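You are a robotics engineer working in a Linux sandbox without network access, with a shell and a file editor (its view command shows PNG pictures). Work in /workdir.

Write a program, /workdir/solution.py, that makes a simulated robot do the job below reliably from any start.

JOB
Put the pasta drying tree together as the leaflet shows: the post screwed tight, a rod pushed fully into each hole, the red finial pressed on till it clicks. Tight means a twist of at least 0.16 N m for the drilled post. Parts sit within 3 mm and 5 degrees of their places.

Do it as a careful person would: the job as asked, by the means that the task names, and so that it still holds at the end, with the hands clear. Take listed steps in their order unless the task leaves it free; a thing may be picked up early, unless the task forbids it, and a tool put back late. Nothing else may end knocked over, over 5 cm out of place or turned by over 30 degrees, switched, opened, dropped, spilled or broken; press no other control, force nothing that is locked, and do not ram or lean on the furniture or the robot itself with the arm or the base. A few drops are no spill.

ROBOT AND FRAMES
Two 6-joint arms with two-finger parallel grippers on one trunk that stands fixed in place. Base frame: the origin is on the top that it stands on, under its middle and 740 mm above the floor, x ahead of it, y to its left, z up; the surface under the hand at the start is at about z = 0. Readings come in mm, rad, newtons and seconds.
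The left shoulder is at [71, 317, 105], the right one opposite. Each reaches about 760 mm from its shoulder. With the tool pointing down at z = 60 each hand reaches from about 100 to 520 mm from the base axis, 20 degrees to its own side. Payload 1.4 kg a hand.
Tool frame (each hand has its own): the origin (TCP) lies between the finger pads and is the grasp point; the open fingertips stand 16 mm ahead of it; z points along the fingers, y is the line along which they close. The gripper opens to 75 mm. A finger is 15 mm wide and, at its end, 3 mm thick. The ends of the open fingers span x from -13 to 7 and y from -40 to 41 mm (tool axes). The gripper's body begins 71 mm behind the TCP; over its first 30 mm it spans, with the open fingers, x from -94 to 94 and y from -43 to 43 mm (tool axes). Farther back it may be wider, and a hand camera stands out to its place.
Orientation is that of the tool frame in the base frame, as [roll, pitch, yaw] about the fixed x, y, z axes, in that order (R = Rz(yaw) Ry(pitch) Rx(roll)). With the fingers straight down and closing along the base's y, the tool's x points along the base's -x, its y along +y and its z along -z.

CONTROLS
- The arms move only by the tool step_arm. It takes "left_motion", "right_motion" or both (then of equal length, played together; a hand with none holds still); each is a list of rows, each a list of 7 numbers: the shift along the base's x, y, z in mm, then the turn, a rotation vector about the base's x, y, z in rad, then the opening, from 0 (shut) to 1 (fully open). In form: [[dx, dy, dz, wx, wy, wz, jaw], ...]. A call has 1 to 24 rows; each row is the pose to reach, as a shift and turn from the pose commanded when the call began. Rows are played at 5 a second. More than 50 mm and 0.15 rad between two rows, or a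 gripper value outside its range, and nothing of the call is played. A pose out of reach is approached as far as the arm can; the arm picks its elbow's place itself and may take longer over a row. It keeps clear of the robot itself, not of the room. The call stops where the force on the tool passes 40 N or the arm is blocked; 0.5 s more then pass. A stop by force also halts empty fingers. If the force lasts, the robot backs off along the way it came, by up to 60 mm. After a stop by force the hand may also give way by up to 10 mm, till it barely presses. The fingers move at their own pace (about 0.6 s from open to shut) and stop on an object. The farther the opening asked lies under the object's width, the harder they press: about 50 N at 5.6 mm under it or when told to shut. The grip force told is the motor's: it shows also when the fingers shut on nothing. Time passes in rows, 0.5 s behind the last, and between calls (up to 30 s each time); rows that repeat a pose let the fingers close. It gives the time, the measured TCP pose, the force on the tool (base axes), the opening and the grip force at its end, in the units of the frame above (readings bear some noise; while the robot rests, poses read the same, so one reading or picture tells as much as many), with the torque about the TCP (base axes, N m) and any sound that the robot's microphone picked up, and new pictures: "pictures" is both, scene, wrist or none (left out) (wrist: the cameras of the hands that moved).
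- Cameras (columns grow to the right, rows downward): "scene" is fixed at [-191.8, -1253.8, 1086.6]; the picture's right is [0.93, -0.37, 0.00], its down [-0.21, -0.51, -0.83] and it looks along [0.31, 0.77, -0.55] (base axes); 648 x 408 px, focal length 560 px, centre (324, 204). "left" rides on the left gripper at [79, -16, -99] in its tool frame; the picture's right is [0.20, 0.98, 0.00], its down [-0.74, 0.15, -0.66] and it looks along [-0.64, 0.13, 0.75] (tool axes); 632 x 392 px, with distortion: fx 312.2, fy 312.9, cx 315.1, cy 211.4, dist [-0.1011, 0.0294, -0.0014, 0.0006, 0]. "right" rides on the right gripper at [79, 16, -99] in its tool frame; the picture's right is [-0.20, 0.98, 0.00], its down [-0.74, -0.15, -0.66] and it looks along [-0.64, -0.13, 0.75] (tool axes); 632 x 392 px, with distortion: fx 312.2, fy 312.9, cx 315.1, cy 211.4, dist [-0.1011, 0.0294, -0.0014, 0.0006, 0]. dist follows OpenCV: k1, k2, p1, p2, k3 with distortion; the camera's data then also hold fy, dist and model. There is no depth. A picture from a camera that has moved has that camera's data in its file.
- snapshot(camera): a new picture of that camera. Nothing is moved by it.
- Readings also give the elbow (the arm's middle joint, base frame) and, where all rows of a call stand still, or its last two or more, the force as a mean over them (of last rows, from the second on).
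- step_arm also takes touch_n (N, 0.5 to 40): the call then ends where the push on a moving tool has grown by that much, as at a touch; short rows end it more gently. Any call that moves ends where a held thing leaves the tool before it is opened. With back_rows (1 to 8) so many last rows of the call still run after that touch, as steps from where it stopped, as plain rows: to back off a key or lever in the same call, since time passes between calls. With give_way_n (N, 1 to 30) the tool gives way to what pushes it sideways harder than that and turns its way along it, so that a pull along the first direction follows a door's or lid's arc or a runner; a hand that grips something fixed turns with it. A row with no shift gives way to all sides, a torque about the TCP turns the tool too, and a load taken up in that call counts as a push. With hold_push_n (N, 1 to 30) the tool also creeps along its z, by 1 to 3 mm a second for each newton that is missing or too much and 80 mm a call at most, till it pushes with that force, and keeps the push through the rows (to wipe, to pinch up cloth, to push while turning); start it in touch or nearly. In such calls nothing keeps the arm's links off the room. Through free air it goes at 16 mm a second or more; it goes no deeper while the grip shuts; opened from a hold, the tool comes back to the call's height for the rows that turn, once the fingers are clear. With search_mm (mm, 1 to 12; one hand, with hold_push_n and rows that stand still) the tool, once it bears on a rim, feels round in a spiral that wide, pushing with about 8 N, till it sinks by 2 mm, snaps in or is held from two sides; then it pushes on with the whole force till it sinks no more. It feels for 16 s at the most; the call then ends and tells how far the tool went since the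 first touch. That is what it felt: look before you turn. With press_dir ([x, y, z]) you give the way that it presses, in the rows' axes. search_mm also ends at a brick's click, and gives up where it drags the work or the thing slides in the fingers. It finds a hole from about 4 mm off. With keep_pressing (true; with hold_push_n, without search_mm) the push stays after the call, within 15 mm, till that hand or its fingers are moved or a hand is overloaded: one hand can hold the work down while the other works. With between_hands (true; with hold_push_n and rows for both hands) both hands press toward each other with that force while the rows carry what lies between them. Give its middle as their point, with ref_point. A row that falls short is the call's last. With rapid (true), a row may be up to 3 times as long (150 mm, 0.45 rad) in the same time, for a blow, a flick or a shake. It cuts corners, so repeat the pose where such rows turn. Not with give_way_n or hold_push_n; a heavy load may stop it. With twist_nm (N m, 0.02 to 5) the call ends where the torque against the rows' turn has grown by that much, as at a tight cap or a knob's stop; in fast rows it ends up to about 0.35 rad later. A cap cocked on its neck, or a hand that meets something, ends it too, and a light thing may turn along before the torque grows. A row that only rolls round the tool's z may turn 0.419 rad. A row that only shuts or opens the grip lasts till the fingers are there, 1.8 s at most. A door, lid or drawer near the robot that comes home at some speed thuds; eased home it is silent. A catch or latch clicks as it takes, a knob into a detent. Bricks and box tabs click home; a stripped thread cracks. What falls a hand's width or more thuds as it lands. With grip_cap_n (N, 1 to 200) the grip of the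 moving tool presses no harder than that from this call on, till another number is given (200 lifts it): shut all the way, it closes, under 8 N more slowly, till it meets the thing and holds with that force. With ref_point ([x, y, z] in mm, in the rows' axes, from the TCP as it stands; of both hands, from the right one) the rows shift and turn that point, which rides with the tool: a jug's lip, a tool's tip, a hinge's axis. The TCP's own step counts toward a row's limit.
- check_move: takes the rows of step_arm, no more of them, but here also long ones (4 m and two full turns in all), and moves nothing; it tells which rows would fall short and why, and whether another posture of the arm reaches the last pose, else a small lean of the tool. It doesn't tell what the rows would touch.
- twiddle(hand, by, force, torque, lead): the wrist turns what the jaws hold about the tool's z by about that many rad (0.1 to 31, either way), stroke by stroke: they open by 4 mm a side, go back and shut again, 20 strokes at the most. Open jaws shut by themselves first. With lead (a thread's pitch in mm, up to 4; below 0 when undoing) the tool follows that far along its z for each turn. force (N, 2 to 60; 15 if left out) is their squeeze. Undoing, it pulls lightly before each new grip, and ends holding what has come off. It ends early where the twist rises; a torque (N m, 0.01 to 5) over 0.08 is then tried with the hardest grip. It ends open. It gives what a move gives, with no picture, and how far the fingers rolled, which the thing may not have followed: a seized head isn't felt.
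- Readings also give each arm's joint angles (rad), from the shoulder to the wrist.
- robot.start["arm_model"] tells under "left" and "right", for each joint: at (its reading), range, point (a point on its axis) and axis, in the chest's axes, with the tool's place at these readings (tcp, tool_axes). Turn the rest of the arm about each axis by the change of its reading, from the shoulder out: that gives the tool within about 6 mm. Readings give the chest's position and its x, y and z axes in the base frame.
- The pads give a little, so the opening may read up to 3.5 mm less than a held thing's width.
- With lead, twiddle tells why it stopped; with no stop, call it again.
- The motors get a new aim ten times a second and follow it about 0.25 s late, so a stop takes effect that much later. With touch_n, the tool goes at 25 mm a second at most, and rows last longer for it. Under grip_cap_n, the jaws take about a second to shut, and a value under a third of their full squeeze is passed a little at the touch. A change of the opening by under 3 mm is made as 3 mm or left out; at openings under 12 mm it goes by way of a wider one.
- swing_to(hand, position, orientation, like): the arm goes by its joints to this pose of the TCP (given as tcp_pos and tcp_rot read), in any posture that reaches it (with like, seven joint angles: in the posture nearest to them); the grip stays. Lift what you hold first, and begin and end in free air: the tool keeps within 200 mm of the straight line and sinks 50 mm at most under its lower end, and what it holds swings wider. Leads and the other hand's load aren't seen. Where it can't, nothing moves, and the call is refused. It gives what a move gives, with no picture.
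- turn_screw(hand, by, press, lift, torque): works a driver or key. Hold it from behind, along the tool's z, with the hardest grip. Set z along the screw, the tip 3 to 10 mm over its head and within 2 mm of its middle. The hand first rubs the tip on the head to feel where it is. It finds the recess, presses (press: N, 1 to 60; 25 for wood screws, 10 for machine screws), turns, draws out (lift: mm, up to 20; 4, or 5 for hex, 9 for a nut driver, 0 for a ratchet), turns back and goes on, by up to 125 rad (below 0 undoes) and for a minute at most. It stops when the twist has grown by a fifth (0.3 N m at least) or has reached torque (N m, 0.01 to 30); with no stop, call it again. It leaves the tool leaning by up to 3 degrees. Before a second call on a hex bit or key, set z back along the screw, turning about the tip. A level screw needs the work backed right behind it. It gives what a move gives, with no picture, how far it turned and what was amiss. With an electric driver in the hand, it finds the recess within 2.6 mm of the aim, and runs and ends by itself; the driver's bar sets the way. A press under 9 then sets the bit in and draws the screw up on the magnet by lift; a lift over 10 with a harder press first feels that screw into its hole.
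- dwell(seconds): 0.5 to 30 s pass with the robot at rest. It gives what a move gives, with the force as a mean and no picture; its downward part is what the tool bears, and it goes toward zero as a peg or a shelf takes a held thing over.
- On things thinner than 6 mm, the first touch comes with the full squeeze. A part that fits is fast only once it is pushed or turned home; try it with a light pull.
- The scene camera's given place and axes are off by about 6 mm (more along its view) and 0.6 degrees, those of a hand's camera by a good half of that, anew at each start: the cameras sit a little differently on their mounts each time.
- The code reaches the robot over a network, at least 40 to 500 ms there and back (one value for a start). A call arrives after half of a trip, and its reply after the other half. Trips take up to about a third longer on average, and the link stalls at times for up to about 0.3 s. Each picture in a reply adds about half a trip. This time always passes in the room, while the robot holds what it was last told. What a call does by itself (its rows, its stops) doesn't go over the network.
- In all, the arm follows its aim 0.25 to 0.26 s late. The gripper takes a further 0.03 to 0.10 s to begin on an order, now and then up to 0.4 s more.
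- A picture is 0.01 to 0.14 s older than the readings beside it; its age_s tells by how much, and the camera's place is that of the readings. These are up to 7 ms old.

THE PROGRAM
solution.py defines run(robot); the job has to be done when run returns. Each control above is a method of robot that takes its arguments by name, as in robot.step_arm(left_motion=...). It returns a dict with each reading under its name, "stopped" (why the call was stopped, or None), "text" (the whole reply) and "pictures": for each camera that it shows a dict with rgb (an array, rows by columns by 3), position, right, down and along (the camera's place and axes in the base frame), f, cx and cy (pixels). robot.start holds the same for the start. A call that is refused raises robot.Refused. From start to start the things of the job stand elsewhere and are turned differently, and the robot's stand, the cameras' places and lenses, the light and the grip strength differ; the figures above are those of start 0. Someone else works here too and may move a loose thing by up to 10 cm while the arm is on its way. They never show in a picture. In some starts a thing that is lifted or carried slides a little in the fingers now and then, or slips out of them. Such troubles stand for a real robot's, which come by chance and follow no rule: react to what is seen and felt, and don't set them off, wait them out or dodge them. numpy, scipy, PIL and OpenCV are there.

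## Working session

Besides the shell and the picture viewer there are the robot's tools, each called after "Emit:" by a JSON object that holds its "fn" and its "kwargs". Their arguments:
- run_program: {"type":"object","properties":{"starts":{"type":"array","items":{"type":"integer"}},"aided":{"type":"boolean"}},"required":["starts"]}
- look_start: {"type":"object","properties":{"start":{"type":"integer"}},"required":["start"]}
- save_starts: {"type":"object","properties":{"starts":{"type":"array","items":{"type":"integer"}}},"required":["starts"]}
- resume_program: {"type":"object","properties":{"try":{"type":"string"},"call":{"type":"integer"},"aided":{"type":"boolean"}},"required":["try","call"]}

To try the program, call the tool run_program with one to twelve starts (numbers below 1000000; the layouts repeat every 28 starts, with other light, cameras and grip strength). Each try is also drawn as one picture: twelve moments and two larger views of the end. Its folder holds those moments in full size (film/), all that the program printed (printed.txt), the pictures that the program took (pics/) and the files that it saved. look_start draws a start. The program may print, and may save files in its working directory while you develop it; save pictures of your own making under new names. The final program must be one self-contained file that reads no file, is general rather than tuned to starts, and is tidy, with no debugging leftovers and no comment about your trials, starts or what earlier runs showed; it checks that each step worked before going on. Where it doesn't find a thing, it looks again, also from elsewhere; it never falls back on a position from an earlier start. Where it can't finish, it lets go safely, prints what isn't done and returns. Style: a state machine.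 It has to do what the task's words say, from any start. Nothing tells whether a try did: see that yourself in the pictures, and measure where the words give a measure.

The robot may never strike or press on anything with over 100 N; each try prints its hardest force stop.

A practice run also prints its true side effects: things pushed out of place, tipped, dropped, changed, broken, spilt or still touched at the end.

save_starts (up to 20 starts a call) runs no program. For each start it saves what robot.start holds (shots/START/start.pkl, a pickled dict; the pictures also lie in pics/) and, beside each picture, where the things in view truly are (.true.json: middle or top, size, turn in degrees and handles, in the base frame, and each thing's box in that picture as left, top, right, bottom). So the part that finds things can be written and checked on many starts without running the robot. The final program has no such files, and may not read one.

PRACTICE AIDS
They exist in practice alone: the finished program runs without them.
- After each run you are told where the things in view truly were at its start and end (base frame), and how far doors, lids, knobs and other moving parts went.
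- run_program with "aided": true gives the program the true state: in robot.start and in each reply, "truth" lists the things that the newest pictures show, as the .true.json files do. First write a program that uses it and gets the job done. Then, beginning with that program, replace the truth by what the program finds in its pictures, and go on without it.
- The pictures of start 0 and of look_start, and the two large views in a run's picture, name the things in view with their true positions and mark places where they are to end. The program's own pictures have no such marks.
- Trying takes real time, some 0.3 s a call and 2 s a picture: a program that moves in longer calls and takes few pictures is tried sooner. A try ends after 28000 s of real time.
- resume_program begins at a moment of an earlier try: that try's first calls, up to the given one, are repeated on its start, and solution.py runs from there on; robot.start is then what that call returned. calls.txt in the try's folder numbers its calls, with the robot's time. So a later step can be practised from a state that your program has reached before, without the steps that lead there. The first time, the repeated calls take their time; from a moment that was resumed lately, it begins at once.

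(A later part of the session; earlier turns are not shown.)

```bash
cd /workdir && cat src/g_hands.py src/h_tree.py
```

```text
# ------------------------------------------------------- what the hands can do

ASIDE = {h: np.array([0.7 * SIDE[h], -0.45, 0.15, 1.15, 0, 0]) for h in HANDS}
TABLE_SPOTS = np.array([[x, y, 15] for x in (140, 350, 560) for y in range(-660, 700, 220) if (x, y) != (140, 0)], float)

# A way to take a part: how much it is disliked, the tool's pose in the part's axes,
# the step back in tool axes from which the hand comes, and the opening with which it comes.
Grasp = collections.namedtuple("Grasp", "cost T back jaw")


def crosswise(along, around, pitch, depth):
    """A tool pose across a cylinder, in the cylinder's axes; the camera is towards its lower end.

    The tool points the way around, dips by pitch towards that end, and has the axis depth ahead of its TCP."""
    z = level(around)
    return backed(pose(np.column_stack([-EZ, np.cross(EZ, z), z]) @ rot(EY * pitch), EZ * along), depth)


def elevation(out):
    return np.arcsin(out[2])


def nearer_hand(point):
    return min(HANDS, key=lambda hand: norm(point - ARM_BASE[hand]))


class Hands:
    """Planned moves, looks and grasps."""

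    def __init__(self, robot):
        self.rig = Rig(robot)
        self.arms, self.world = self.rig.arms, World(self.rig)

    def carrier(self, part):
        return next((hand for hand in HANDS if self.arms[hand].part is part), None)

    def go(self, hand, q, jaw=None, oust=True, **allow):
        """Moves through free air; with oust, the other hand makes way if it must and can."""
        if q is None:
            raise Trouble(f"the {hand} arm can't reach")
        self.withdraw(hand)
        allow["width"] = max(self.arms[hand].width, jaw or 0)
        other, path = OTHER[hand], None
        if oust and (other not in self.rig.touching or self.arms[other].jaw):
            if self.world.gaps(hand, q, **allow) >= min(25, self.world.gaps(hand, q, other=NOTHING, **allow)):
                path = self.world.route(hand, q, 300, **allow)
            if path is None:
                self.go(other, ASIDE[other], oust=False)
        if path is None:
            path = self.world.route(hand, q, 2000, **allow)
        self.rig.follow(hand, path, 0.75 if self.arms[hand].part is POST else 1.0, jaw)

    def stand_aside(self, hand):
        if abs(self.arms[hand].q - ASIDE[hand]).max() > 0.1:
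            self.go(hand, ASIDE[hand])

    def slide(self, hand, T, pace=0.4, **options):
        self.rig.follow(hand, self.world.straight(hand, self.arms[hand].pose, T, spare=0.0), pace, **options)

    def look(self, hand):
        view = self.rig.look(hand)
        view.screens = self.world.screens(hand)
        return view

    def look_at(self, hand, points, distance, dislike, touch=()):
        self.withdraw(hand)
        self.go(hand, self.world.viewpoint(hand, points, distance, dislike, touch), None if self.arms[hand].part else OPEN, False)
        return self.look(hand)

    def search(self, finder, near):
        """Looks over the table, ever farther from a place, till finder makes something of the views."""
        spots = TABLE_SPOTS + self.world.random.normal(0, 30, TABLE_SPOTS.shape) * [1, 1, 0]
        spots = [near * [1, 1, 0]] * 3 + sorted(spots, key=lambda spot: norm(spot - near))
        free = [hand for hand in HANDS if hand not in self.rig.touching and not self.arms[hand].part]
        views = []
        for i, spot in enumerate(spots):
            hand = min(free, key=lambda h: norm(spot - ARM_BASE[h]))
            if OTHER[hand] in free:
                self.stand_aside(OTHER[hand])
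            out = unit(EZ + 0.45 * level(2.1 * i))
            q = self.world.viewpoint(hand, spot + 70 * ring(5), 300, lambda o: 2 * angle(o, out))
            if q is not None:
                self.go(hand, q, OPEN)
                views.append(self.look(hand))
            if views and i in (2, 7, 14, len(spots) - 1):
                found = finder(views)
                if found:
                    return found
        raise Trouble("a part is nowhere to be seen")

    def close_on(self, hand, part, T, grasp):
        """Advances from the step back to a pose and grips there."""
        arm = self.arms[hand]
        arm.grasp = grasp
        self.rig.touching.add(hand)
        self.slide(hand, T, 0.3)
        self.rig.set_jaw(hand, 0)
        if not arm.holds(part):
            raise Trouble(f"the {hand} hand missed the {part.name}")

    def let_go(self, hand):
        arm = self.arms[hand]
        self.rig.set_jaw(hand, arm.grasp.jaw if arm.grasp else OPEN)
        arm.carry()

    def leave(self, hand, grasp):
        """Lets go of a part that its seat now bears; grasp tells the way out."""
        arm = self.arms[hand]
        arm.carry()
        arm.grasp = grasp
        self.rig.relax(hand)
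        self.let_go(hand)

    def withdraw(self, hand):
        """Backs out of a grasp, turning a little if the straight way is shut. After a failure the next try goes less far."""
        arm = self.arms[hand]
        if arm.grasp is None:
            return
        clear, ways = arm.pose @ pose(p=arm.grasp.back), []
        for size in np.linspace(0, 0.4, 80):
            turn = self.world.random.normal(0, size, 3) * [1, 0.6, 0.3]
            path = self.world.straight(hand, arm.pose, clear @ pose(rot(turn)), spare=0.0)
            if path is not None:
                gap = self.world.gaps(hand, path, held=NOTHING, touch=["table", "post", "rod"], floor=0).min()
                ways.append((min(gap, 6) - 10 * norm(turn), path))
        arm.grasp = arm.grasp._replace(back=0.6 * arm.grasp.back)
        self.rig.follow(hand, max(ways, key=lambda way: way[0], default=(0, None))[1], 0.5, rest=0)
        arm.grasp = None
        self.rig.touching.discard(hand)

    def plan_pick(self, hand, part, T, grasps, neighbours):
        """The best liked grasp that a hand can make on a lying part, with its fingers clear of the neighbours."""
        best = None
        for grasp in sorted(grasps, key=lambda g: g.cost):
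            if best and best.cost <= grasp.cost:
                break
            allow = dict(width=grasp.jaw, held=NOTHING, other=NOTHING, touch=["table", "loose " + part.name])
            path = self.world.approach(hand, T @ grasp.T, grasp.back, 6, 0.05, floor=0, **allow)
            if path is not None:
                centres, radii = arm_spheres(hand, path, grasp.jaw)
                cost = grasp.cost + max(0, 3 - (capsule_gaps(centres, neighbours) - radii).min()) / 2
                cost += max(0, 12 - self.world.gaps(hand, path, floor=25, **allow).min()) / 3 + 20 * max(0, 0.1 - slack(path).min())
                best = min(best or grasp._replace(cost=cost), grasp._replace(cost=cost), key=lambda g: g.cost)
        return best

    def pick(self, hand, seen, part, grasp):
        """Takes up a lying part, after fitting it to a last look from close by."""
        arm, q = self.arms[hand], ik(hand, seen.T @ grasp.T @ pose(p=grasp.back))
        centres, radii = arm_spheres(hand, q, OPEN)
        self.go(hand, q, grasp.jaw, floor=min(35, (self.world.height(centres) - radii).min()))
        self.world.things.pop("loose " + part.name, None)
        fit_together([seen, trusted(self.look(hand))], (8, 4, 2))
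        if not seen.plain(0.6, 16):
            raise Trouble(f"the {part.name} isn't where it was")
        self.close_on(hand, part, seen.T @ grasp.T, grasp)
        arm.carry(part, part.centred(inv(arm.pose) @ seen.T))
        arm.grasp = grasp._replace(back=(grasp.back + 60 * self.world.up @ arm.pose[:3, :3]) / 2)
        self.withdraw(hand)
        if not arm.holds(part):
            raise Trouble(f"the {part.name} didn't come along")

    def meetings(self, giver, grasps):
        """Random pairs of a pose of the giving hand and a grasp that the other hand can reach, the easiest first."""
        world, taker, arm = self.world, OTHER[giver], self.arms[giver]
        tools = random_turns(world.random, 100000)
        tools[:, :3, 3] = world.random.uniform([140, -420, 90], [520, 420, 460], (len(tools), 3))
        given = ik_all(giver, tools)
        easy = np.flatnonzero(world.within(giver, tools, given, 0.15))[:6000]
        easy = easy[world.gaps(giver, given[easy], OPEN, other=NOTHING) > 20].repeat(60)
        tools, given, choice = tools[easy], given[easy], world.random.integers(len(grasps), size=len(easy))
        targets = tools @ arm.grip @ np.array([grasp.T for grasp in grasps])[choice]
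        taken = ik_all(taker, targets)
        cost = sum(np.maximum(0, 0.4 - slack(q)) + 0.15 * q[:, 4] ** 2 for q in (given, taken))
        cost += 0.05 * abs((given - arm.q) * JOINT_COST).max(1) + tools[:, 2, 3] / 200 + abs(tools[:, 1, 3]) / 600
        cost += np.array([grasp.cost for grasp in grasps])[choice]
        easy = np.flatnonzero(world.within(taker, targets, taken, 0.15))
        return [(tools[i], grasps[choice[i]]) for i in easy[np.argsort(cost[easy])]]

    def plan_meeting(self, giver, offer):
        """Where the other hand can take a part over, by one of the grasps that offer() draws at random; None if nowhere."""
        world, taker, arm = self.world, OTHER[giver], self.arms[giver]

        def room(grasp):
            moments = [(0, 0, arm.width), (14, 0, arm.width)] + [(0, t, grasp.jaw) for t in np.linspace(0, 1, 7)]
            return min(tool_gap(giver, arm.width + eased, arm.grip @ grasp.T @ pose(p=t * grasp.back), width) for eased, t, width in moments)

        offers = [(grasp, room(grasp)) for grasp in (offer() for _ in range(600))]
        least = 4.5 if arm.part is FINIAL else 1.0
        grasps = [grasp._replace(cost=grasp.cost + max(0, least + 5 - gap) / 6) for grasp, gap in offers if gap > least]
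        for tool, grasp in self.meetings(giver, grasps) if grasps else ():
            giving = world.approach(giver, tool, -55 * EZ, 15, width=OPEN, held=NOTHING, other=NOTHING)
            taking = world.approach(taker, tool @ arm.grip @ grasp.T, grasp.back, 20, width=grasp.jaw, other=NOTHING)
            if giving is not None and taking is not None:
                palm = world.body(giver, giving[-1], arm.width, NOTHING)[:FIRST_FINGER_BALL]
                if world.gaps(taker, taking, grasp.jaw, other=palm).min() > 18:
                    return giving[-1], taking[0], grasp
        return None

    def hand_over(self, giver, given, waiting, grasp):
        taker = OTHER[giver]
        giving, taking = self.arms[giver], self.arms[taker]
        part = giving.part
        self.go(giver, given)
        self.go(taker, waiting, grasp.jaw, False)
        seen = self.in_hand(giver)
        fit_together([seen, trusted(self.look(giver))], (10, 6, 3, 2))
        theirs = loose(self.look(giver))
        seen = Body(part, seen.T if seen.plain() else giving.pose @ giving.grip, seen.spread / 2, seen.about, carrier=theirs)
        fit_widely([seen, theirs, trusted(self.look(taker))], (8, 5, 3, 2, 1.5), 6 * np.vstack([np.eye(3), -np.eye(3)]))
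        if not seen.plain():
            raise Trouble(f"the {part.name} isn't seen in the {giver} hand")
        self.rig.touching.add(giver)
        self.close_on(taker, part, seen.T @ grasp.T, grasp)
        taking.carry(part, part.centred(inv(taking.pose) @ seen.T))
        giving.carry()
        taking.grasp, giving.grasp = None, Grasp(0, None, -55 * EZ, part.width + 16)
        self.let_go(giver)
        self.withdraw(giver)
        self.rig.touching.clear()
        if not taking.holds(part):
            raise Trouble(f"the {part.name} was lost between the hands")

    def enter(self, hand, measure, sunk):
        """Pecks at a seat till the carried part has sunk into it: by sunk[0] at once, or by the next values after a drag or two.

        measure() tells the tool pose that puts the part on the seat's mouth, the way out, and the part's end in tool axes.
        Returns what it told last."""
        arm = self.arms[hand]
        arm.bias = np.zeros(6)

        def offset():
            mouth, out, end = told = measure()
            off = apply(arm.pose, end) - apply(mouth, end)
            #: say('  off', _n(self.rig), across(off, out), 'depth', -off @ out)
            return told, across(off, out), -off @ out

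        mouth, out, end = measure()
        for _ in range(8):
            arm.grasp = Grasp(0, None, 25 * out @ arm.pose[:3, :3], arm.width + 25)
            self.rig.creep(hand, shifted(mouth, 4 * out), out, end)
            (mouth, out, end), aside, depth = offset()
            if norm(aside) > 1.8:
                continue
            self.rig.touching.add(hand)
            self.rig.press(hand, out * (depth - 4) - aside / 2, [-2.5 * out], end)
            for least, drag in zip(sunk, (2.0, 3.0, None)):
                told, aside, depth = offset()
                if depth > least + np.clip(1.5 * norm(aside) - 2, 0, 3.5) and norm(aside) < 7:
                    return told
                if drag is None or norm(aside) > 5:
                    break
                self.rig.press(hand, np.zeros(3), [-unit(aside) * drag, np.zeros(3)], end)
            self.withdraw(hand)
            self.rig.shake_down(hand)
            mouth, out, end = measure()
        raise Trouble(f"the {arm.part.name} doesn't find its seat")

    def in_hand(self, hand):
        """The carried part as a body that may have slid between the pads."""
        arm = self.arms[hand]
        if not arm.holds(arm.part):
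            raise Trouble(f"the {arm.part.name} has slipped out")
        spread = [4, 0.8, 4, 0.08 if arm.part is FINIAL else 0.012, 0.08, 0.03]
        return Body(arm.part, arm.pose @ arm.grip, spread, inv(arm.grip)[:3, 3], pinched=arm.part is ROD)

    def lay_down(self, hand, avoid):
        """Sets the carried part on the table, as flat as the grip allows and clear of these capsules."""
        world, arm, options = self.world, self.arms[hand], []
        for _ in range(4000):
            T = pose(tool_axes(*world.random.uniform([-2, 0, -2.4], [2, 1.5, 2.4])), world.random.uniform([220, -450, 0], [420, 450, 0]))
            T = shifted(T, -world.up * (world.height(apply(T, arm.held[:, :3])) - arm.held[:, 3]).min())
            if world.reach(hand, T) is not None and capsule_gaps(apply(T, arm.held[:, :3]), avoid).min() > 45:
                options.append((world.height(apply(T, arm.held[:, :3])).mean() + abs(T[1, 3]) / 20, T))
        for _, T in sorted(options, key=lambda option: option[0]):
            back = 70 * world.up @ T[:3, :3]
            path = world.approach(hand, T, back, other=NOTHING, touch=["table"], floor=25)
            if path is not None:
                self.go(hand, path[0])
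                self.rig.touching.add(hand)
                arm.grasp = Grasp(0, None, back, arm.width + 20)
                self.slide(hand, T, 0.15)
                self.let_go(hand)
                return self.withdraw(hand)
        raise Trouble(f"no place to lay the {arm.part.name} down")


# ----------------------------------------------------------- working the tree

CROWN = pose(p=EZ * (POST_LENGTH + COLLAR_END))
POST_DEPTH, POST_BACK, POST_JAW = 4.0, -55 * EZ, 66.0
ROD_SLANT, ROD_TWIST, LONG_TAIL, ROD_JAW, FINIAL_JAW = 12 * DEG, 0.2, 64.0, 34.0, 58.0
PITCHES, GIVING_PITCH, UPRIGHT_PITCH = np.arange(-180, 180, 7.2) * DEG, -125 * DEG, 55 * DEG
ROUND_ABOUT = np.vstack([13 * ring(5), 26 * ring(9)])
HARDEST_PUSH, HARDEST_HEAVE, HOLDER_SHARE, TREE_WEIGHT = 34.0, 38.0, 0.78, 6.5


def lengthwise(around, tail=42.0):
    """The grasp for pushing a rod: nearly along it, with that much of its upper end between the fingers."""
    T = pose(rot(EZ * around), EZ * (ROD_LENGTH / 2 - tail)) @ FLIP @ pose(rot(-EY * ROD_SLANT)) @ pose(p=6 * EX)
    return Grasp(0.0, T, (tail + 30) * T[2, :3], ROD_JAW + 6)


def on_finial(around, pitch, skew=0.0):
    return Grasp(0.0, crosswise(0, around, pitch, 8) @ pose(rot(EZ * skew)) @ pose(p=2 * EX), -50 * EZ, FINIAL_JAW)


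def on_post(post, height, yaw, pitch):
    """A tool pose round the standing post; yaw is the tool's heading in the base frame."""
    return post @ crosswise(height, yaw - heading(post[:3, 0]), pitch, POST_DEPTH)


def tree_things(post, filled):
    return {"post": POST.capsules(post), "rods": [c for k in range(filled) for c in ROD.capsules(post @ seated_rod(k))]}


class TreeWork(Hands):
    """Seeing, holding and turning the tree. The hand nearer to it is the holder, the other the pusher.

    filled counts the rods that are home; proud is how far the next one stands out, once it sticks in its hole."""

    def __init__(self, robot):
        super().__init__(robot)
        self.post, self.tight, self.filled, self.proud, self.crowned = None, False, 0, None, False
        self.holder, self.pusher = HANDS

    def stood_up(self, post):
        return turned(post, turn_onto(post[:3, 2], self.world.up), apply(post, EZ * 150))

    def place_tree(self, post):
        post = self.stood_up(post)
        self.post = shifted(post, self.world.up * (FOOT_HEIGHT - self.world.height(post[:3, 3])))
        self.world.things.update(tree_things(self.post, self.filled))
        self.world.things["rod"] = [] if self.proud is None else ROD.capsules(self.post @ seated_rod(self.filled, self.proud))
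        self.world.things["finial"] = FINIAL.capsules(self.post @ CROWN @ pose(p=8 * EZ)) if self.crowned else []

    def tree_bodies(self, turn=0.08):
        """The tree as bodies to fit, the post first."""
        post = Body(drilled(range(self.filled, HOLES)) if self.tight else POST, self.post, [4, 4, 3, 0.008, 0.008, turn], EZ * 150)
        rods = [Body(ROD, self.post @ seated_rod(k), [0.3, 0.3, 0.7, 0.008, 0.008, 0], -EZ * 60, carrier=post)
                for k in range(self.filled)]
        foot = Body(FOOT, self.post, [0.3, 0.3, 0.3 if self.tight else 5, 0, 0, 0], carrier=post)
        return [post, foot] + rods

    def see_tree(self, *views, swing=0.0):
        """Corrects the tree's place, and its turn by as much as swing."""
        bodies = self.tree_bodies(0.0 if swing else 0.08)[:2 if swing else None]
        fit_widely(bodies + [trusted(*views)], (12, 6, 3, 2, 1.5), ROUND_ABOUT)
        if not bodies[0].plain(0.35 if swing else 0.55):
            raise Trouble("the tree isn't where it was")
        if swing:
            self.place_tree(with_holes(views, bodies[0].T, self.filled, swing)[1])
            return self.see_tree(*views)
        self.place_tree(bodies[0].T)
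        return bodies

    def swing_path(self, hand, T):
        """The way to another pose for a hand whose open fingers are round the post; None if there is none."""
        arm = self.arms[hand]
        if arm.grasp is None or norm(apply(inv(self.post), arm.pose[:3, 3])[:2]) > 20:
            return None
        path = self.world.straight(hand, arm.pose, T, EZ * POST_DEPTH)
        return None if path is None or self.world.gaps(hand, path, touch=["post"], floor=25).min() < 4 else path

    def grip_post(self, hand, height, yaw, pitch):
        T = on_post(self.post, height, yaw, pitch)
        swing = self.swing_path(hand, T)
        if swing is None:
            self.go(hand, self.world.reach(hand, T @ pose(p=POST_BACK), 0.02), POST_JAW, floor=25)
        else:
            self.rig.follow(hand, swing, 0.9)
        self.see_tree(self.look(hand))
        self.close_on(hand, POST, on_post(self.post, height, yaw, pitch), Grasp(0, None, POST_BACK, POST_JAW))

    def plan_stroke(self, hand, wanted, drift, watched=False):
        """The grip from which a hand can draw the post aside by drift and turn it the farthest, clockwise above 0.

        Unless it watches, the other hand stands aside. Returns the angle and the grip's height, yaw and pitch, or None."""
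        world, way, plans = self.world, np.copysign(1, wanted), []
        yaws = heading(self.post[:3, 3] - ARM_BASE[hand]) + way * np.arange(1.7, -1.71, -0.1)
        mate = self.arms[OTHER[hand]]
        other = world.body(mate.hand, mate.q if watched else ASIDE[mate.hand], mate.width, NOTHING) + [0, 0, 0, 15]
        allow = dict(width=POST_JAW, held=NOTHING, other=other, touch=["post"], floor=25)
        for height, pitch in itertools.product((180, 225, 264), (0.1, 0.35, 0.6)):
            poses = [on_post(self.post, height, yaw, pitch) for yaw in yaws]
            qs = [None if world.reach(hand, shifted(T, drift), 0.1) is None else world.reach(hand, T, 0.1) for T in poses] + [None]
            for first, T in enumerate(poses):
                last = first
                while qs[last] is not None and (last - first - 1) / 10 < abs(wanted):
                    things = tree_things(self.post @ pose(rot(EZ * (yaws[last] - yaws[first]))), self.filled)
                    if (last - first) % 3 == 0 and world.gaps(hand, qs[last], things=things, **allow) < 6:
                        break
                    last += 1
                if last > first:
                    turn = min(abs(wanted), (last - first - 1) / 10)
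                    worth = turn - height / 3000 - pitch / 5 - 0.03 * max(q[4] ** 2 for q in qs[first:last])
                    plans.append((worth, way * turn, height, yaws[first], pitch))
        for _, turn, *place in sorted(plans, reverse=True):
            T = on_post(self.post, *place)
            if world.approach(hand, T, POST_BACK, 6, **allow) is not None or self.swing_path(hand, T) is not None:
                return turn, place
        return None

    def best_stroke(self, wanted, drift):
        """The empty hand that can make the most of a stroke, by preference the holder, and its plan."""
        plans = {hand: self.plan_stroke(hand, wanted, drift) for hand in HANDS if not self.arms[hand].part}
        if not any(plans.values()):
            raise Trouble("no room to turn the post")
        hand = max((h for h in plans if plans[h]), key=lambda h: abs(plans[h][0]) + 0.3 * (h == self.holder))
        return hand, plans[hand]

    def stroke(self, hand, plan, press, drift):
        """Turns the post while pressing it down and drawing it aside by drift."""
        arm, (turn, place) = self.arms[hand], plan
        self.grip_post(hand, *place)
        start, up = arm.pose, self.world.up
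        poses = [shifted(turned(start, rot(-up * turn * t), apply(start, EZ * POST_DEPTH)), t * drift)
                 for t in np.linspace(0, 1, 5 + int(abs(turn) / 0.1))]
        self.rig.follow(hand, ik_all(hand, np.array(poses)), 0.8 if norm(drift) < 10 * abs(turn) else 0.3, push=(-up * press, EZ * POST_DEPTH))
        self.rig.lean({hand: (ik(hand, shifted(arm.pose, up * ((start - arm.pose)[:3, 3] @ up))), np.zeros(3), np.zeros(3))})
        self.place_tree(arm.pose @ inv(start) @ self.post)
        self.let_go(hand)

    def shift_tree(self, turn, drift):
        """Turns and slides the tree by one stroke, with its weight taken off the foot."""
        hand, plan = self.best_stroke(turn, drift)
        self.stand_aside(OTHER[hand])
        self.stroke(hand, plan, -TREE_WEIGHT - self.filled * ROD.weight, drift)
        self.see_tree(self.look(hand), swing=0.15 + 0.2 * abs(plan[0]))

    def plan_push(self, post, grip):
        """The strongest way to push a rod into the next hole.

        Returns the force that it allows, the holder's height, yaw and pitch, and the rod's turn about itself."""
        world, k = self.world, self.filled
        hole, things = post @ hole_frame(k), tree_things(post, k)
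        out, holds, pushes = hole[:3, 2], [], []
        allow = dict(held=NOTHING, other=NOTHING, things=things, floor=35)
        for around in np.arange(0, 360, 15) * DEG:
            paths = [world.approach(self.pusher, post @ seated_rod(k) @ pose(rot(EZ * (around + twist))) @ inv(grip),
                                    back * grip[:3, 2], margin, spare, width=width, **allow)
                     for twist, back, margin, spare, width in [(0, LONG_TAIL + 26, 8, 0.1, ROD_JAW)] +
                     [(side * ROD_TWIST, HOLE_DEPTH, 4, 0.02, ROD.width) for side in (-1, 1)]]
            if all(path is not None for path in paths):
                force = min(world.strength(self.pusher, q, -out, grip[:3, 3]) for q in paths[0][1:])
                pushes.append((force, 3 * slack(paths[0]).min(), np.vstack(paths), around))
        allow.update(things=tree_things(post, k + 1), touch=["post"], floor=25)
        for yaw, (rise, pitch) in itertools.product(np.arange(-100, 101, 10) * DEG + heading(out),
                                                    [(18, 0.0), (20, 0.17), (23, 0.35)] if pushes else []):
            place = min(hole_mouth(k)[2] + rise, POST_LENGTH - 7), yaw, pitch
            T = on_post(post, *place)
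            path = world.approach(self.holder, T, POST_BACK, 3, 0.1, width=POST_JAW, **allow)
            room = 0 if path is None else world.gaps(self.holder, path[-1], POST.width, **allow)[0]
            if room > 1:
                force = world.strength(self.holder, path[-1], out, apply(inv(T), hole[:3, 3])) / HOLDER_SHARE
                force = min(force, 22 / max(abs(out @ level(yaw)), 0.1))
                holds.append((force, 3 * slack(path).min() + 1.5 * min(room, 4.5), world.body(self.holder, path[-1], POST_JAW, NOTHING), place))

        def worth(pair):
            return min(pair[0][0], pair[1][0], HARDEST_PUSH) + sum(0.03 * force + ease for force, ease, _, _ in pair)

        for push, hold in sorted(itertools.product(pushes, holds), key=worth, reverse=True)[:60]:
            if world.gaps(self.pusher, push[2], ROD_JAW, NOTHING, hold[2], floor=0, things={}).min() > 8:
                return min(push[0], hold[0], HARDEST_PUSH), hold[3], push[3]
        return 0.0, None, None

    def plan_crown(self, hand, grip):
        """The easiest tool pose that puts the finial in its place with this grip; None if there is none."""
        world, plans = self.world, []
        for turn in np.arange(0, 360, 10) * DEG:
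            T = self.post @ CROWN @ pose(rot(EZ * turn)) @ inv(grip)
            paths = [world.approach(hand, T, back, 8, 0.1, width=FINIAL_JAW, held=NOTHING, other=NOTHING, touch=["post"])
                     for back in (40 * world.up @ T[:3, :3], -40 * EZ)]
            if all(path is not None for path in paths):
                plans.append((min(slack(np.vstack(paths)).min(), 0.4) - 0.2 * abs(paths[0][0, 4]), T))
        return max(plans, key=lambda plan: plan[0], default=(0, None))[1]

    def crowning_pitches(self, hand):
        """The pitches of the grips with which this hand can set the finial on, with something to spare."""
        fits = [self.plan_crown(hand, inv(on_finial(0, pitch).T)) is not None for pitch in PITCHES]
        return PITCHES[ndimage.binary_erosion(fits)]

    def watching_place(self, hand, poses, *sight):
        """A viewpoint that leaves the other hand room for these poses; None if there is none."""
        self.world.things["sweep"] = [moved_capsule(T, capsule(WRIST[:3], [x, 0, -100], 55)) for T in poses for x in (-60, 65)]
        watch = self.world.viewpoint(hand, *sight)
        del self.world.things["sweep"]
        return watch

    def plan_press(self, top):
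        """The strongest way to press down on a point with shut fingertips: force, hand, tool axes and fingertip."""
        world, plans, hull = self.world, [], np.vstack(finger_hulls(0)[:2])
        for hand, yaw, pitch, roll in itertools.product(HANDS, np.arange(-1.3, 1.31, 0.1), np.arange(0.6, 1.5, 0.08), np.arange(-2, 2.1, 0.2)):
            axes = tool_axes(heading(top - ARM_BASE[hand]) + yaw, pitch, roll)
            tip = hull[(hull @ axes[2] + hull[:, 2] / 20).argmin()]
            T = pose(axes, top - axes @ tip)
            q = world.reach(hand, T, 0.1) if tip[2] > 0 else None
            if q is not None:
                plans.append((world.strength(hand, q, -world.up, tip), hand, T, tip))
        for force, hand, T, tip in sorted(plans, key=lambda plan: -plan[0]):
            if world.approach(hand, T, 25 * world.up @ T[:3, :3], 12, width=20, other=NOTHING, touch=["finial"]) is not None:
                return min(force, HARDEST_PUSH), hand, T[:3, :3], tip
        raise Trouble("the finial's top is out of reach")
```

```bash
cd /workdir && sed -n 283,345p src/i_job.py
```

```text
                raise Trouble("rod and hole aren't seen together")
            #: V > 2 and say('   tip in tool', rod_ends(grips[-1])[0], 'hole', apply(bodies[0].T, hole_mouth(k)), heading((bodies[0].T @ hole_frame(k))[:3, 2]) / DEG)
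            return bodies[0].T @ ready @ inv(grips[-1]), (bodies[0].T @ ready)[:3, 2], rod_ends(grips[-1])[0]

        self.go(hand, self.world.reach(hand, self.post @ ready @ pose(p=25 * EZ) @ inv(arm.grip), 0.02), floor=35)
        aligned, out, tip = self.enter(hand, measure, (2.0, 1.2, 0.3))
        self.entry = aligned[:3, :3], out, tip, FREE_DEPTH
        return self.push_rod

    def regrip_rod(self):
        """Takes a fresh grip on a rod that sticks half way, with its end close to the palm."""
        hand, grasp = self.pusher, lengthwise(self.around, LONG_TAIL)
        grasp = grasp._replace(back=grasp.back * 0.95)
        T = self.post @ seated_rod(self.filled, self.proud)
        self.go(hand, self.world.reach(hand, T @ grasp.T @ pose(p=grasp.back), 0.0), grasp.jaw, floor=35)
        seated = self.see_rod(self.look(hand))[1]
        T = T if seated is None else seated @ pose(p=self.proud * EZ)
        self.close_on(hand, ROD, T @ grasp.T, grasp)
        tool = self.arms[hand].pose
        self.entry = tool[:3, :3], T[:3, 2], apply(inv(tool), rod_ends(T)[0]), HOLE_DEPTH - self.proud
        self.needed += 5
        return self.push_rod

    def push_rod(self):
        """Twists the rod to and fro and pushes it against the holder, harder and harder till it moves and then till it stops."""
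        pusher, holder = self.arms[self.pusher], self.arms[self.holder]
        axes, out, tip, first = self.entry
        held, point = holder.q, apply(inv(holder.pose) @ pusher.pose, tip)
        axes, out = holder.pose[:3, :3].T @ axes, out @ holder.pose[:3, :3]
        force, depth, sliding = 8.0, first, None if self.proud is None else self.needed

        def pushes(push, twist=0.0):
            twisted, way = rot(out * twist) @ axes, holder.pose[:3, :3] @ out
            q = ik(self.pusher, holder.pose @ pose(twisted, point - out * (depth - first) - twisted @ tip))
            if q is None:
                raise Trouble("the rod is out of reach")
            return {self.pusher: (q, -way * push, tip), self.holder: (held, way * push * HOLDER_SHARE, point)}

        for _ in range(30):
            self.rig.jiggle([pushes(force if row in (4, 8) else min(force, self.allowed), side * ROD_TWIST)
                             for row, side in enumerate((0, 0, 1, 1, -1, -1, 1, 1, -1, -1, 0))])
            tool = inv(holder.pose) @ pusher.pose
            astray = norm(across(tool[:3, 3] + axes @ tip - point, out))
            #: LOG.append('%.0f:%.0f' % (force, first + (point - apply(tool, tip)) @ out) + ('(%.0f)' % astray) * int(astray > 4))
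            if astray > 15:
                break
            before, depth = depth, first + (point - apply(tool, tip)) @ out
            if sliding or depth > first + 7:
                sliding, self.proud, pusher.grasp = sliding or force, max(HOLE_DEPTH - depth, 0), lengthwise(0, LONG_TAIL)
                self.needed = sliding
                pusher.carry()
            utmost = min(1.4 * self.allowed, HARDEST_HEAVE) if sliding else self.allowed
            home = depth > HOLE_DEPTH - 4 and depth - before < 2.5 and force >= sliding + 3
            if home or depth > HOLE_DEPTH + 6 or depth - before < 0.5 and force >= utmost:
                break
            if depth - before < 7:
                force = min(force + 3, utmost)
        #: say('  push', *LOG, 'H', (holder.pose - fk(self.holder, held))[:3, 3]); LOG.clear()
        if not sliding:
            self.rig.lean(pushes(3.0))
            raise Trouble("the rod doesn't go in")
        self.rig.relax(*HANDS)
        self.let_go(self.pusher)
```

```bash
cd /workdir && cat src/c_motion.py src/f_world.py
```

```text
# -------------------------------------------------------- keeping arms clear

def body_spheres():
    """Spheres round an arm's links as rows of link, centre in the link's axes, radius."""
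    rows = [(1, 0, 0, z, 48) for z in (60, 110, 160, 210, 264)]
    rows += [(2, x, 0, 60, 44) for x in (10, 60, 110, 160, 205, 245)]
    rows += [(3, 35, 0, 10, 44), (3, 74, 0, 62, 44), (3, 74, 0, 0, 42), (5, 40, 0, 0, 38)]
    rows += [(6, -44, y, -82, 29) for y in (-25, 0, 25)]
    rows += [(6, x, y, -82, 13) for x in (-83, -5) for y in (-31, -10, 10, 31)]
    rows += [(6, x, 0, z, r) for x, z, r in ((0, -118, 11), (20, -116, 12), (40, -113, 14), (60, -110, 16))]
    return np.array(rows, float)


BODY = body_spheres()
FINGER = np.array([[3, 2, 13, 4], [-6, 2, 13, 4], [-1, 3, 4, 5], [-12, 3, 4, 5], [-8, 6, -8, 8], [-20, 6, -8, 8],
                   [-14, 9, -24, 11], [-29, 9, -24, 11], [-19, 13, -41, 15], [-40, 11, -40, 14],
                   [-27, 17, -58, 18], [-52, 15, -62, 19]], float)
CAMERA_BALL = np.array([84.0, 16, -105, 22])
NOTHING = np.zeros((0, 4))
FOREARM_MIDDLE, FIRST_TOOL_BALL, FIRST_FINGER_BALL = 8, 15, len(BODY) + 1


def tool_spheres(hand, width):
    fingers = [(FINGER + [0, width / 2, 0, 0]) * [1, s, 1, 1] for s in (-1, 1)]
    return np.vstack([CAMERA_BALL * [1, -SIDE[hand], 1, 1], *fingers])


def arm_spheres(hand, q, width, held=()):
    """Centres (n, m, 3) and radii (m) of the spheres round an arm and what it holds."""
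    extra = np.vstack([tool_spheres(hand, width), np.reshape(held, (-1, 4))])
    balls = np.vstack([BODY, np.c_[np.full(len(extra), 6), extra]])
    link = balls[:, 0].astype(int)
    points, frames = chain(hand, q)
    return points[:, link] + np.einsum("nmij,mj->nmi", frames[:, link], balls[:, 1:4]), balls[:, 4]


def tool_gap(hand, width, T, other_width):
    """The clearance between a hand's gripper and the other one, whose pose T is given in the first one's axes."""
    mine, theirs = (np.vstack([BODY[FIRST_TOOL_BALL:, 1:], tool_spheres(h, w)]) for h, w in ((hand, width), (OTHER[hand], other_width)))
    return (cdist(mine[:, :3], apply(T, theirs[:, :3])) - mine[:, 3:] - theirs[:, 3]).min()


def beads(c):
    """Spheres along a capsule."""
    count = int(norm(c[3:6] - c[:3]) / (1.5 * c[6])) + 2
    return np.c_[np.linspace(c[:3], c[3:6], count), np.full(count, c[6] + 1)]


FIXTURES = [capsule([-10, 0, 0], [-10, 0, 900], 35), capsule([-10, 0, 0], [-10, 0, 40], 65)] + \
           [capsule(ARM_BASE[h] * [1, 1, 0], ARM_BASE[h], 62) for h in HANDS]


# -------------------------------------------------------------------- motion

class Trouble(Exception):
    """A step did not work out."""


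class Arm:
    def __init__(self, hand, reply):
        self.hand, self.model = hand, ArmModel(hand)
        self.command = pose_read(hand, reply)
        self.jaw = float(np.clip(reply[hand + "_grip_width"], 0, OPEN))
        self.part, self.grip, self.held, self.grasp = None, None, NOTHING, None
        self.bias = np.zeros(6)
        self.read(reply, True)

    def carry(self, part=None, grip=None):
        """Notes the part that the hand carries, and its pose in tool axes."""
        self.part, self.grip = part, grip
        self.held = beads(moved_capsule(grip, part.solid)) if part else NOTHING

    def holds(self, part):
        return self.jaw == 0 and abs(self.width - part.width) < 2.3 + part.width / 10

    def load(self, q):
        if not self.part:
            return np.zeros(6)
        return joint_torques(self.hand, q, -EZ * self.part.weight, self.held[:, :3].mean(0))

    def read(self, reply, free):
        """Takes in a reply; in free air, a lag well beyond the friction means the command lies elsewhere."""
        self.motors = motor_angles(self.hand, reply)
        self.width = reply[self.hand + "_grip_width"]
        load = self.load(self.motors)
        rest = self.motors - load / STIFFNESS
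        self.aim = ik(self.hand, self.command)
        if self.aim is None:
            self.aim, self.command = rest, fk(self.hand, rest)
        lag = self.aim - rest
        band = stiction(self.hand, self.motors, load if free else load - lag * STIFFNESS)
        if free:
            self.aim = rest + np.clip(lag, -band - 0.012, band + 0.012)
            self.command = fk(self.hand, self.aim)
        self.way = np.clip(lag / band, -1, 1)
        self.strain = np.zeros(6) if free else (self.way * band - lag) * STIFFNESS
        self.q = self.motors + self.model.error(self.motors, self.way, load + self.strain)
        self.pose = fk(self.hand, self.q)

    def aim_for(self, q, way, push=None):
        """The motor command that brings the joints to the true angles q when they arrive going this way.

        push is a force for the tool to exert there, and the point in tool axes at which it does."""
        load = self.load(q) - (0 if push is None else joint_torques(self.hand, q, *push))
        return q - self.model.error(q, way, load) - load / STIFFNESS + stiction(self.hand, q, load) * way


def paced(hand, aims, pace):
    """Resamples a path of motor commands into rows that keep within a row's limits."""
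    fine = np.vstack([np.linspace(a, b, 8, endpoint=False) for a, b in zip(aims, aims[1:])] + [aims[-1:]])
    points, frames = chain(hand, fine)
    turns = Rotation.from_matrix(frames[1:, 6] @ frames[:-1, 6].transpose(0, 2, 1)).magnitude()
    cost = np.max([norm(np.diff(points[:, 6], axis=0), axis=1) / 42, turns / 0.135,
                   abs(np.diff(fine, axis=0)).max(1) / 0.2], 0) / pace
    total = np.r_[0, np.cumsum(cost + 1e-9)]
    steps = np.ones(int(total[-1]) + 1) if total[-1] < 1 else np.r_[0.5, np.ones(int(total[-1])), 0.5]
    marks = np.cumsum(steps) / steps.sum() * total[-1]
    return np.column_stack([np.interp(marks, total, fine[:, j]) for j in range(6)])


class Rig:
    """Both arms and their cameras, in true poses."""

    def __init__(self, robot):
        self.robot = robot
        self.arms = {h: Arm(h, robot.start) for h in HANDS}
        self.touching = set()
        self.reply = robot.start

    def take(self, reply):
        self.reply = reply
        for hand, arm in self.arms.items():
            arm.read(reply, hand not in self.touching)

    def play(self, aims, jaws=None, rest=1, **options):
        """Plays rows of motor commands for one or both hands."""
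        count = max(len(rows) for rows in aims.values()) + rest
        poses, openings = {}, {}
        for hand, rows in aims.items():
            poses[hand] = [fk(hand, np.clip(rows[min(i, len(rows) - 1)], COMMAND_LOW, COMMAND_HIGH)) for i in range(count)]
            wanted = np.atleast_1d((jaws or {}).get(hand, self.arms[hand].jaw))
            openings[hand] = [float(wanted[min(i, len(wanted) - 1)]) for i in range(count)]
        for part in np.array_split(np.arange(count), -(-count // 24)):
            motions = {}
            for hand in aims:
                start = self.arms[hand].command
                motions[hand + "_motion"] = [
                    np.r_[poses[hand][i][:3, 3] - start[:3, 3], rotvec(poses[hand][i][:3, :3] @ start[:3, :3].T),
                          np.clip(openings[hand][i] / OPEN, 0, 1)].tolist() for i in part]
            reply = self.robot.step_arm(**motions, **options)
            failure = reply["stopped"] or "out of reach" * ("out of reach" in reply["text"])
            for hand in aims:
                self.arms[hand].command = pose_read(hand, reply) if failure else poses[hand][part[-1]]
                self.arms[hand].jaw = openings[hand][part[-1]]
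            self.take(reply)
            if failure:
                #: say('  STOP', _n(self), extra(reply))
                raise Trouble(f"a move ended early ({failure})")

    def rows(self, hand, path, pace=1.0, push=None):
        """Rows of motor commands along a path of true joint angles."""
        arm = self.arms[hand]
        aims, way, last = [arm.aim], arm.way, arm.q
        for q in path:
            way = np.clip(way + (q - last) / 0.002, -1, 1)
            aims.append(arm.aim_for(q, way, push))
            last = q
        return paced(hand, np.array(aims), pace)

    def follow(self, hand, path, pace=1.0, jaw=None, push=None, **options):
        if path is None or np.isnan(path).any():
            raise Trouble(f"the {hand} arm finds no way")
        self.play({hand: self.rows(hand, path, pace, push)}, None if jaw is None else {hand: jaw}, **options)

    def creep(self, hand, T, out, point):
        """Comes in to a pose with each joint going one way, so that it trails its command alike each time.

        That is repeated, with the miss taken off, till a point of the tool arrives on its line."""
        arm, goal = self.arms[hand], ik(hand, T)
        run = goal - ik(hand, shifted(T, 6 * out))
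        way = np.where(run < 0, -1.0, 1.0)
        run = way * (np.maximum(abs(run), 0.008) + 2.2 * stiction(hand, goal, arm.load(goal)))
        for _ in range(3):
            aim = arm.aim_for(goal, way) + arm.bias
            rows = [paced(hand, np.array([arm.aim, aim - run]), 0.4), aim - np.outer([1, 0.7, 0.45, 0.25, 0.1, 0], run)]
            self.play({hand: np.vstack(rows)})
            arm.bias = np.clip(arm.bias + 0.6 * (goal - arm.q), -0.02, 0.02)
            if norm(across(apply(arm.pose, point) - apply(T, point), out)) < 1.0:
                break

    def press(self, hand, step, forces, point):
        """Moves on by a short step, with the command as far ahead as it is now, and then adds each force in turn."""
        arm = self.arms[hand]
        aims = [arm.aim, arm.aim + ik(hand, shifted(arm.pose, step)) - arm.q]
        aims += [aims[1] + joint_torques(hand, arm.q, force, point) / STIFFNESS for force in forces]
        legs = [np.linspace(a, b, 4)[[1, 2, 3, 3]] for a, b in zip(aims, aims[1:]) if abs(b - a).max() > 1e-4]
        self.play({hand: np.vstack(legs)})

    def lean(self, pushes):
        """Has each hand exert a force: pushes holds its joint angles, the force and the point in tool axes."""
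        aims = {h: self.arms[h].aim_for(q, np.zeros(6), push) for h, (q, *push) in pushes.items()}
        count = max(len(paced(h, np.array([self.arms[h].aim, aim]), 0.35)) for h, aim in aims.items())
        self.play({h: np.linspace(self.arms[h].aim, aim, count + 2)[1:] for h, aim in aims.items()}, rest=3)

    def jiggle(self, series):
        """Plays pushes like those of lean in quick succession. For a moment, an arm can give more than it can keep up."""
        self.play({h: [self.arms[h].aim_for(pushes[h][0], np.zeros(6), pushes[h][1:]) for pushes in series] for h in series[0]},
                  rest=2, rapid=True)

    def relax(self, *hands):
        self.lean({hand: (self.arms[hand].q, np.zeros(3), np.zeros(3)) for hand in hands})

    def shake_down(self, hand):
        """A dying wiggle leaves the joints in the middle of their friction, which tells where the command lies."""
        arm = self.arms[hand]
        self.touching.add(hand)
        band = stiction(hand, arm.q, arm.load(arm.q)) * [1, 1, -1, 1, -1, 1]
        self.play({hand: arm.aim + np.outer([2.4, -2, 1.7, -1.45, 1.2, -1, 0.8, -0.6, 0], band)})
        arm.command, arm.bias = fk(hand, arm.motors - arm.load(arm.q) / STIFFNESS), np.zeros(6)
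        self.touching.discard(hand)
        self.take(self.reply)

    def set_jaw(self, hand, width):
        self.play({hand: [self.arms[hand].aim]}, {hand: width}, rest=2)
        return self.arms[hand].width

    def look(self, hand, margin=3):
        arm = self.arms[hand]
        picture = self.robot.snapshot(camera=hand)["pictures"][hand]
        view = View(picture, arm.pose @ arm.model.mount)
        for hull in finger_hulls(arm.width):
            view.hide(apply(arm.pose, hull), margin)
        return view


# ------------------------------------------------------------- planning moves

LOW_THINGS = 45.0
JOINT_COST = np.array([2.0, 2, 1.5, 1.3, 1.3, 1.2])


def clutter_spheres(points, heights):
    """Spheres round the clusters of spots that stand higher than the parts on the table."""
    points = points[(heights > LOW_THINGS + 25) & (norm(points[:, :2], axis=1) < 1000)]
    points = points[(cdist(points, points) < 35).sum(1) > 2]
    kept = points[np.unique(np.round(points / 35), axis=0, return_index=True)[1]]
    return np.c_[kept, np.full(len(kept), 28.0)]


class World:
    """The table and what stands on it, for keeping the arms clear of them and of each other."""

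    def __init__(self, rig):
        self.rig, self.arms = rig, rig.arms
        self.up, self.base = EZ, np.zeros(3)
        self.things = {}
        self.clutter = NOTHING
        self.random = np.random.default_rng(0)

    def height(self, points):
        return (points - self.base) @ self.up

    def body(self, hand, q, width, held):
        """An arm as spheres that the other one keeps off, its links by a wider berth than its tool."""
        centres, radii = arm_spheres(hand, q, width, held)
        return np.c_[centres[0], radii + 10 * (np.arange(len(radii)) < FOREARM_MIDDLE)]

    def gaps(self, hand, qs, width=None, held=None, other=None, touch=(), floor=LOW_THINGS, things=None):
        """The least clearance of each posture. The fingers and their load may meet the things named in touch."""
        arm = self.arms[hand]
        centres, radii = arm_spheres(hand, qs, arm.width if width is None else width, arm.held if held is None else held)
        gaps = self.height(centres) - floor
        if "table" in touch:
            gaps[:, FIRST_FINGER_BALL:] = 1e3
        for name, capsules in (self.things if things is None else things).items():
            part = slice(FIRST_FINGER_BALL if name in touch else None)
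            gaps[:, part] = np.minimum(gaps[:, part], capsule_gaps(centres[:, part], capsules))
        gaps = np.minimum(gaps, capsule_gaps(centres, FIXTURES[:2]))
        tool = centres[:, FIRST_TOOL_BALL:]
        own = norm(tool[:, :, None] - centres[:, None, :FOREARM_MIDDLE], axis=-1) - radii[:FOREARM_MIDDLE]
        gaps[:, FIRST_TOOL_BALL:] = np.min([gaps[:, FIRST_TOOL_BALL:], capsule_gaps(tool, FIXTURES[2:]), own.min(-1)], 0)
        mate = self.arms[OTHER[hand]]
        balls = np.vstack([self.clutter, self.body(mate.hand, mate.q, mate.width, mate.held) if other is None else other])
        if len(balls):
            gaps = np.minimum(gaps, (cdist(centres.reshape(-1, 3), balls[:, :3]) - balls[:, 3]).min(1).reshape(gaps.shape))
        return (gaps - radii).min(1)

    def route(self, hand, goal, attempts, margin=18.0, **allow):
        """A path of joint angles that keeps clear, or None. If need be, random branches grow from both ends till they meet."""
        ends = np.array([self.arms[hand].q, goal])
        tight = np.minimum(self.gaps(hand, ends, **allow) - 3, margin)
        if tight[1] < -6:
            return None

        def dense(a, b):
            return np.linspace(a, b, int(abs((b - a) * JOINT_COST).max() / 0.07) + 2)[1:]

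        def free(qs):
            away = abs((qs[:, None] - ends) * JOINT_COST).max(2)
            wrist = chain(hand, qs * [0, 1, 1, 1, 1, 1])[0][:, 4, 0] - ARM_BASE[hand][0]
            return (wrist > 55) & (self.gaps(hand, qs, **allow) > np.minimum((tight + 20 * away).min(1), margin))

        def nearest(branches, q):
            return branches[norm((np.array([branch[-1] for branch in branches]) - q) * JOINT_COST, axis=1).argmin()]

        def shortened(stops):
            qs, path = np.vstack([dense(a, b) for a, b in zip(stops, stops[1:])]), stops[:1]
            while len(qs):
                far = next((i for i in range(len(qs) - 1, 0, -3) if free(dense(path[-1], qs[i])).all()), 0)
                path, qs = path + list(dense(path[-1], qs[far])), qs[far + 1:]
            return np.array(path[1:])

        seeds = np.vstack([ends, np.c_[ends[:, :1], [HOME[1:]] * 2], ends - [0, 0.35, 0.3, 0, 0, 0]])
        sides, tip = [[[q]] for q in ends], goal
        for attempt in range(attempts):
            if tip is not None and free(dense(*(nearest(side, tip)[-1] for side in sides))).all():
                return shortened(nearest(sides[0], tip) + nearest(sides[1], tip)[::-1])
            target = self.random.normal(self.random.dirichlet(np.full(6, 0.3)) @ seeds, self.random.uniform(0, 0.2 + attempt ** 0.5 / 30))
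            target = np.clip(target, Q_LOW + [0.2, 0.3, 0.6, 0.15, 0.3, 0.15], Q_HIGH - [0.2, 0.3, 0.15, 0.15, 0.3, 0.15])
            branch = nearest(sides[attempt % 2], target)
            qs = dense(branch[-1], target)
            count = np.r_[free(qs), False].argmin()
            tip = qs[count * 3 // 4] if count > 1 else None
            if tip is not None:
                sides[attempt % 2].append(branch + [tip])
        return None

    def within(self, hand, T, q, spare):
        """Whether postures keep something to spare to every limit."""
        wrist = (T @ WRIST)[..., :2] - ARM_BASE[hand][:2]
        return (abs(q[..., 4]) < 1.41 - spare) & (q[..., 2] > 2 * spare - 1.1) & (norm(wrist, axis=-1) > 70) & \
            (slack(q) > spare) & (slack(q - self.arms[hand].model.offset) > spare)

    def reach(self, hand, T, spare=0.06, like=None):
        """Joint angles for a tool pose; None if it is out of reach."""
        q = ik(hand, T)
        return q if q is not None and self.within(hand, T, q, spare) and (like is None or abs(q - like).max() < 0.5) else None

    def straight(self, hand, A, B, about=(0, 0, 0), spare=0.02):
        """Joint angles that carry a point of the tool straight from pose A to pose B; None if out of reach."""
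        turn, a, b = rotvec(B[:3, :3] @ A[:3, :3].T), apply(A, about), apply(B, about)
        path = []
        for t in np.linspace(0, 1, int(max(norm(b - a) / 12, norm(turn) / 0.06)) + 2)[1:]:
            q = self.reach(hand, shifted(turned(A, rot(t * turn), a), t * (b - a)), spare, path[-1] if path else None)
            if q is None:
                return None
            path.append(q)

    def approach(self, hand, T, back, margin=5.0, spare=0.08, **allow):
        """Joint angles from a step back, given in tool axes, up to a pose; None unless they are in reach and clear."""
        path = []
        for t in (0, 1, 0.5):
            path.append(self.reach(hand, T @ pose(p=t * back), spare))
            if path[-1] is None:
                return None
        path = np.roll(path, -1, 0)
        return path if self.gaps(hand, path, **allow).min() > margin else None

    def strength(self, hand, q, way, point):
        """How hard a point of the tool can push this way, before the command lies too far off or out of range."""
        give = joint_torques(hand, q, way, point) / STIFFNESS
        shift, turn = np.split(jacobian(hand, q) @ give, 2)
        behind = shift - 80 * np.cross(turn, fk(hand, q)[:3, 2])
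        offset = self.arms[hand].model.offset
        room = np.where(give > 0, COMMAND_HIGH - q + np.minimum(offset, 0), q - COMMAND_LOW - np.maximum(offset, 0)) - 0.02
        return min(55 / norm(behind), 80 / norm(shift), (room / np.maximum(abs(give), 1e-9)).min())

    def screens(self, hand):
        """What may stand between a hand's camera and the work: the other arm."""
        arm = self.arms[OTHER[hand]]
        centres, radii = arm_spheres(arm.hand, arm.q, arm.width)
        return list(np.c_[centres[0], centres[0], radii])

    def viewpoint(self, hand, points, distance, dislike, touch=()):
        """A clear posture from which the camera sees the points; dislike rates the direction from them to it."""
        arm, count = self.arms[hand], 40000
        cameras = random_turns(self.random, count)
        out = -unit(np.einsum("nij,nj->ni", cameras[:, :3, :3], self.random.normal([0, -0.2, 1], [0.12, 0.08, 0], (count, 3))))
        far = 0.9 + self.random.exponential(0.3, count)
        cameras[:, :3, 3] = np.mean(points, 0) + out * distance * far[:, None]
        tools = cameras @ inv(arm.model.mount)
        qs = ik_all(hand, tools)
        cameras, out, far, qs = (a[self.within(hand, tools, qs, 0.1)] for a in (cameras, out, far, qs))
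        seen = (points - cameras[:, None, :3, 3]) @ cameras[:, :3, :3]
        x, y = abs(seen[..., 0] / seen[..., 2]), seen[..., 1] / seen[..., 2]
        cut_off, behind_fingers = (x > 0.85) | (abs(y + 0.24) > 0.39), (x > 0.17) & (y > -0.2)
        cost = np.maximum(8 * cut_off, 3 * behind_fingers).mean(-1)
        cost += np.array([dislike(o) for o in out]) + 2 * far + 0.25 * abs((qs - arm.q) * JOINT_COST).max(1)
        screens = self.screens(hand) + [c for name, capsules in self.things.items() if name not in touch for c in capsules]
        best, least = None, np.inf
        for i in np.argsort(cost):
            if cost[i] < least:
                total = cost[i] + 5 * hidden(cameras[i, :3, 3], points, screens).mean()
                if total < least and self.gaps(hand, qs[i], arm.width if arm.part else OPEN) > 22:
                    best, least = qs[i], total
        return best
```

```bash
cd /workdir && grep -n "^def \|^class " src/e_vision.py && sed -n '/^def find_foot/,/^def /p' src/e_vision.py && sed -n '/^def shows_rod/,/^def /p' src/e_vision.py && sed -n '/    def plain/,/^def /p' src/e_vision.py | head -20
```

```text
15:def hole_mouth(k):
19:def hole_axis(k):
23:def hole_frame(k):
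28:def seated_rod(k, proud=0.0):
32:def rod_ends(T):
38:def ring(count):
43:def side_outline(eye, radius, z0, z1, count):
49:def rim_outline(eye, radius, z, up, count):
56:def bevel_outline(eye, radius, z, bevel, count):
64:def moved_outline(T, outline):
68:def rod_outline(eye):
72:def foot_outline(eye):
78:def hole_outline(eye, k):
88:def post_outline(eye, holes):
93:class Part:
110:def drilled(holes):
115:def ball_outline(eye):
122:def beside_ball(eye, points):
127:def finial_outline(eye):
149:def tint(colour):
154:def common_shift(score, steps, normal, span):
166:def edge_offsets(view, outline, reach, bright, screens):
205:def end_offsets(view, T, reach, screens):
230:class Body:
258:def relative_motion(bodies, part, base, points):
262:def edge_equations(bodies, reach, end_reach):
283:def fit_together(bodies, reaches):
311:def fit_widely(bodies, reaches, shifts):
326:def trusted(*views):
330:def loose(view):
337:def fit(views, part, T, spread, reaches=(6, 4, 2, 1.5), about=(0, 0, 0)):
345:def ramp(x, a, b):
349:def stained(colour):
355:def red(colour):
360:def vote(views, points, measure, least=1.0):
371:def table_grid(step, z, middle=(420, 0), half=(400, 860)):
376:def disc(radius):
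382:def peaks(score, size, floor, most):
387:def find_foot(views):
396:def foot_grain(view, T, screens):
406:def grain_turn(before, after):
416:def hole_contrast(views, T, turns, holes):
432:def with_holes(views, T, filled=0, swing=np.pi):
443:def bar(length, width, a):
450:def find_lying_post(views):
468:def paleness(colour):
473:def shows_rod(view, T):
483:def rod_streaks(view):
504:def rod_contrast(views, points, way):
516:def nearest_views(views, points, most):
522:def rod_from_streak(view, ends, views):
544:def same_rod(A, B):
548:def find_rods(views, most=40):
566:def find_ball(views):
592:def with_collar(views, centre):
614:def upright(views):
def find_foot(views):
    grid = table_grid(5, FOOT_HEIGHT)
    wood = vote(views, grid, stained, min(2, len(views)))
    score = 2 * cv2.filter2D(wood, -1, disc(17)) - 1.3 * cv2.filter2D(wood, -1, disc(24))
    fits = [fit(views, FOOT, pose(p=grid[i]), [20, 20, 6, 0.015, 0.015, 0], (16, 10, 5, 3, 2))
            for i in peaks(score, 21, 0.25, 4)]
    return max((f for f in fits if f.share > 0.45 and f.count > 25), key=lambda f: f.count * f.share, default=None)


def foot_grain(view, T, screens):
def shows_rod(view, T):
    """Whether a view has the even, warm colour of beech along a rod's place."""
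    uv = view.project(apply(T, np.outer(np.arange(-50, 61, 5), EZ)))
    tints = tint(view.sample(uv))[view.sees(uv)]
    if len(tints) < 6:
        return False
    middle = np.median(tints, 0)
    return middle[1] < -0.12 and np.percentile(norm(tints - middle, axis=1), 75) < 0.17


def rod_streaks(view):
    def plain(self, share=0.6, count=20):
        return self.share > share and self.count >= count

    def move(self, M):
        self.T = M @ self.T
        for view in self.views:
            view.place(M @ view.camera)

    def motion(self, points):
        """How points that ride on it move with each of its six freedoms: an array (n, 6, 3)."""
        axes = np.broadcast_to(self.T[:3, :3].T, (len(points), 3, 3))
        return np.concatenate([axes, np.cross(axes, (points - apply(self.T, self.about))[:, None])], 1)


def relative_motion(bodies, part, base, points):
```

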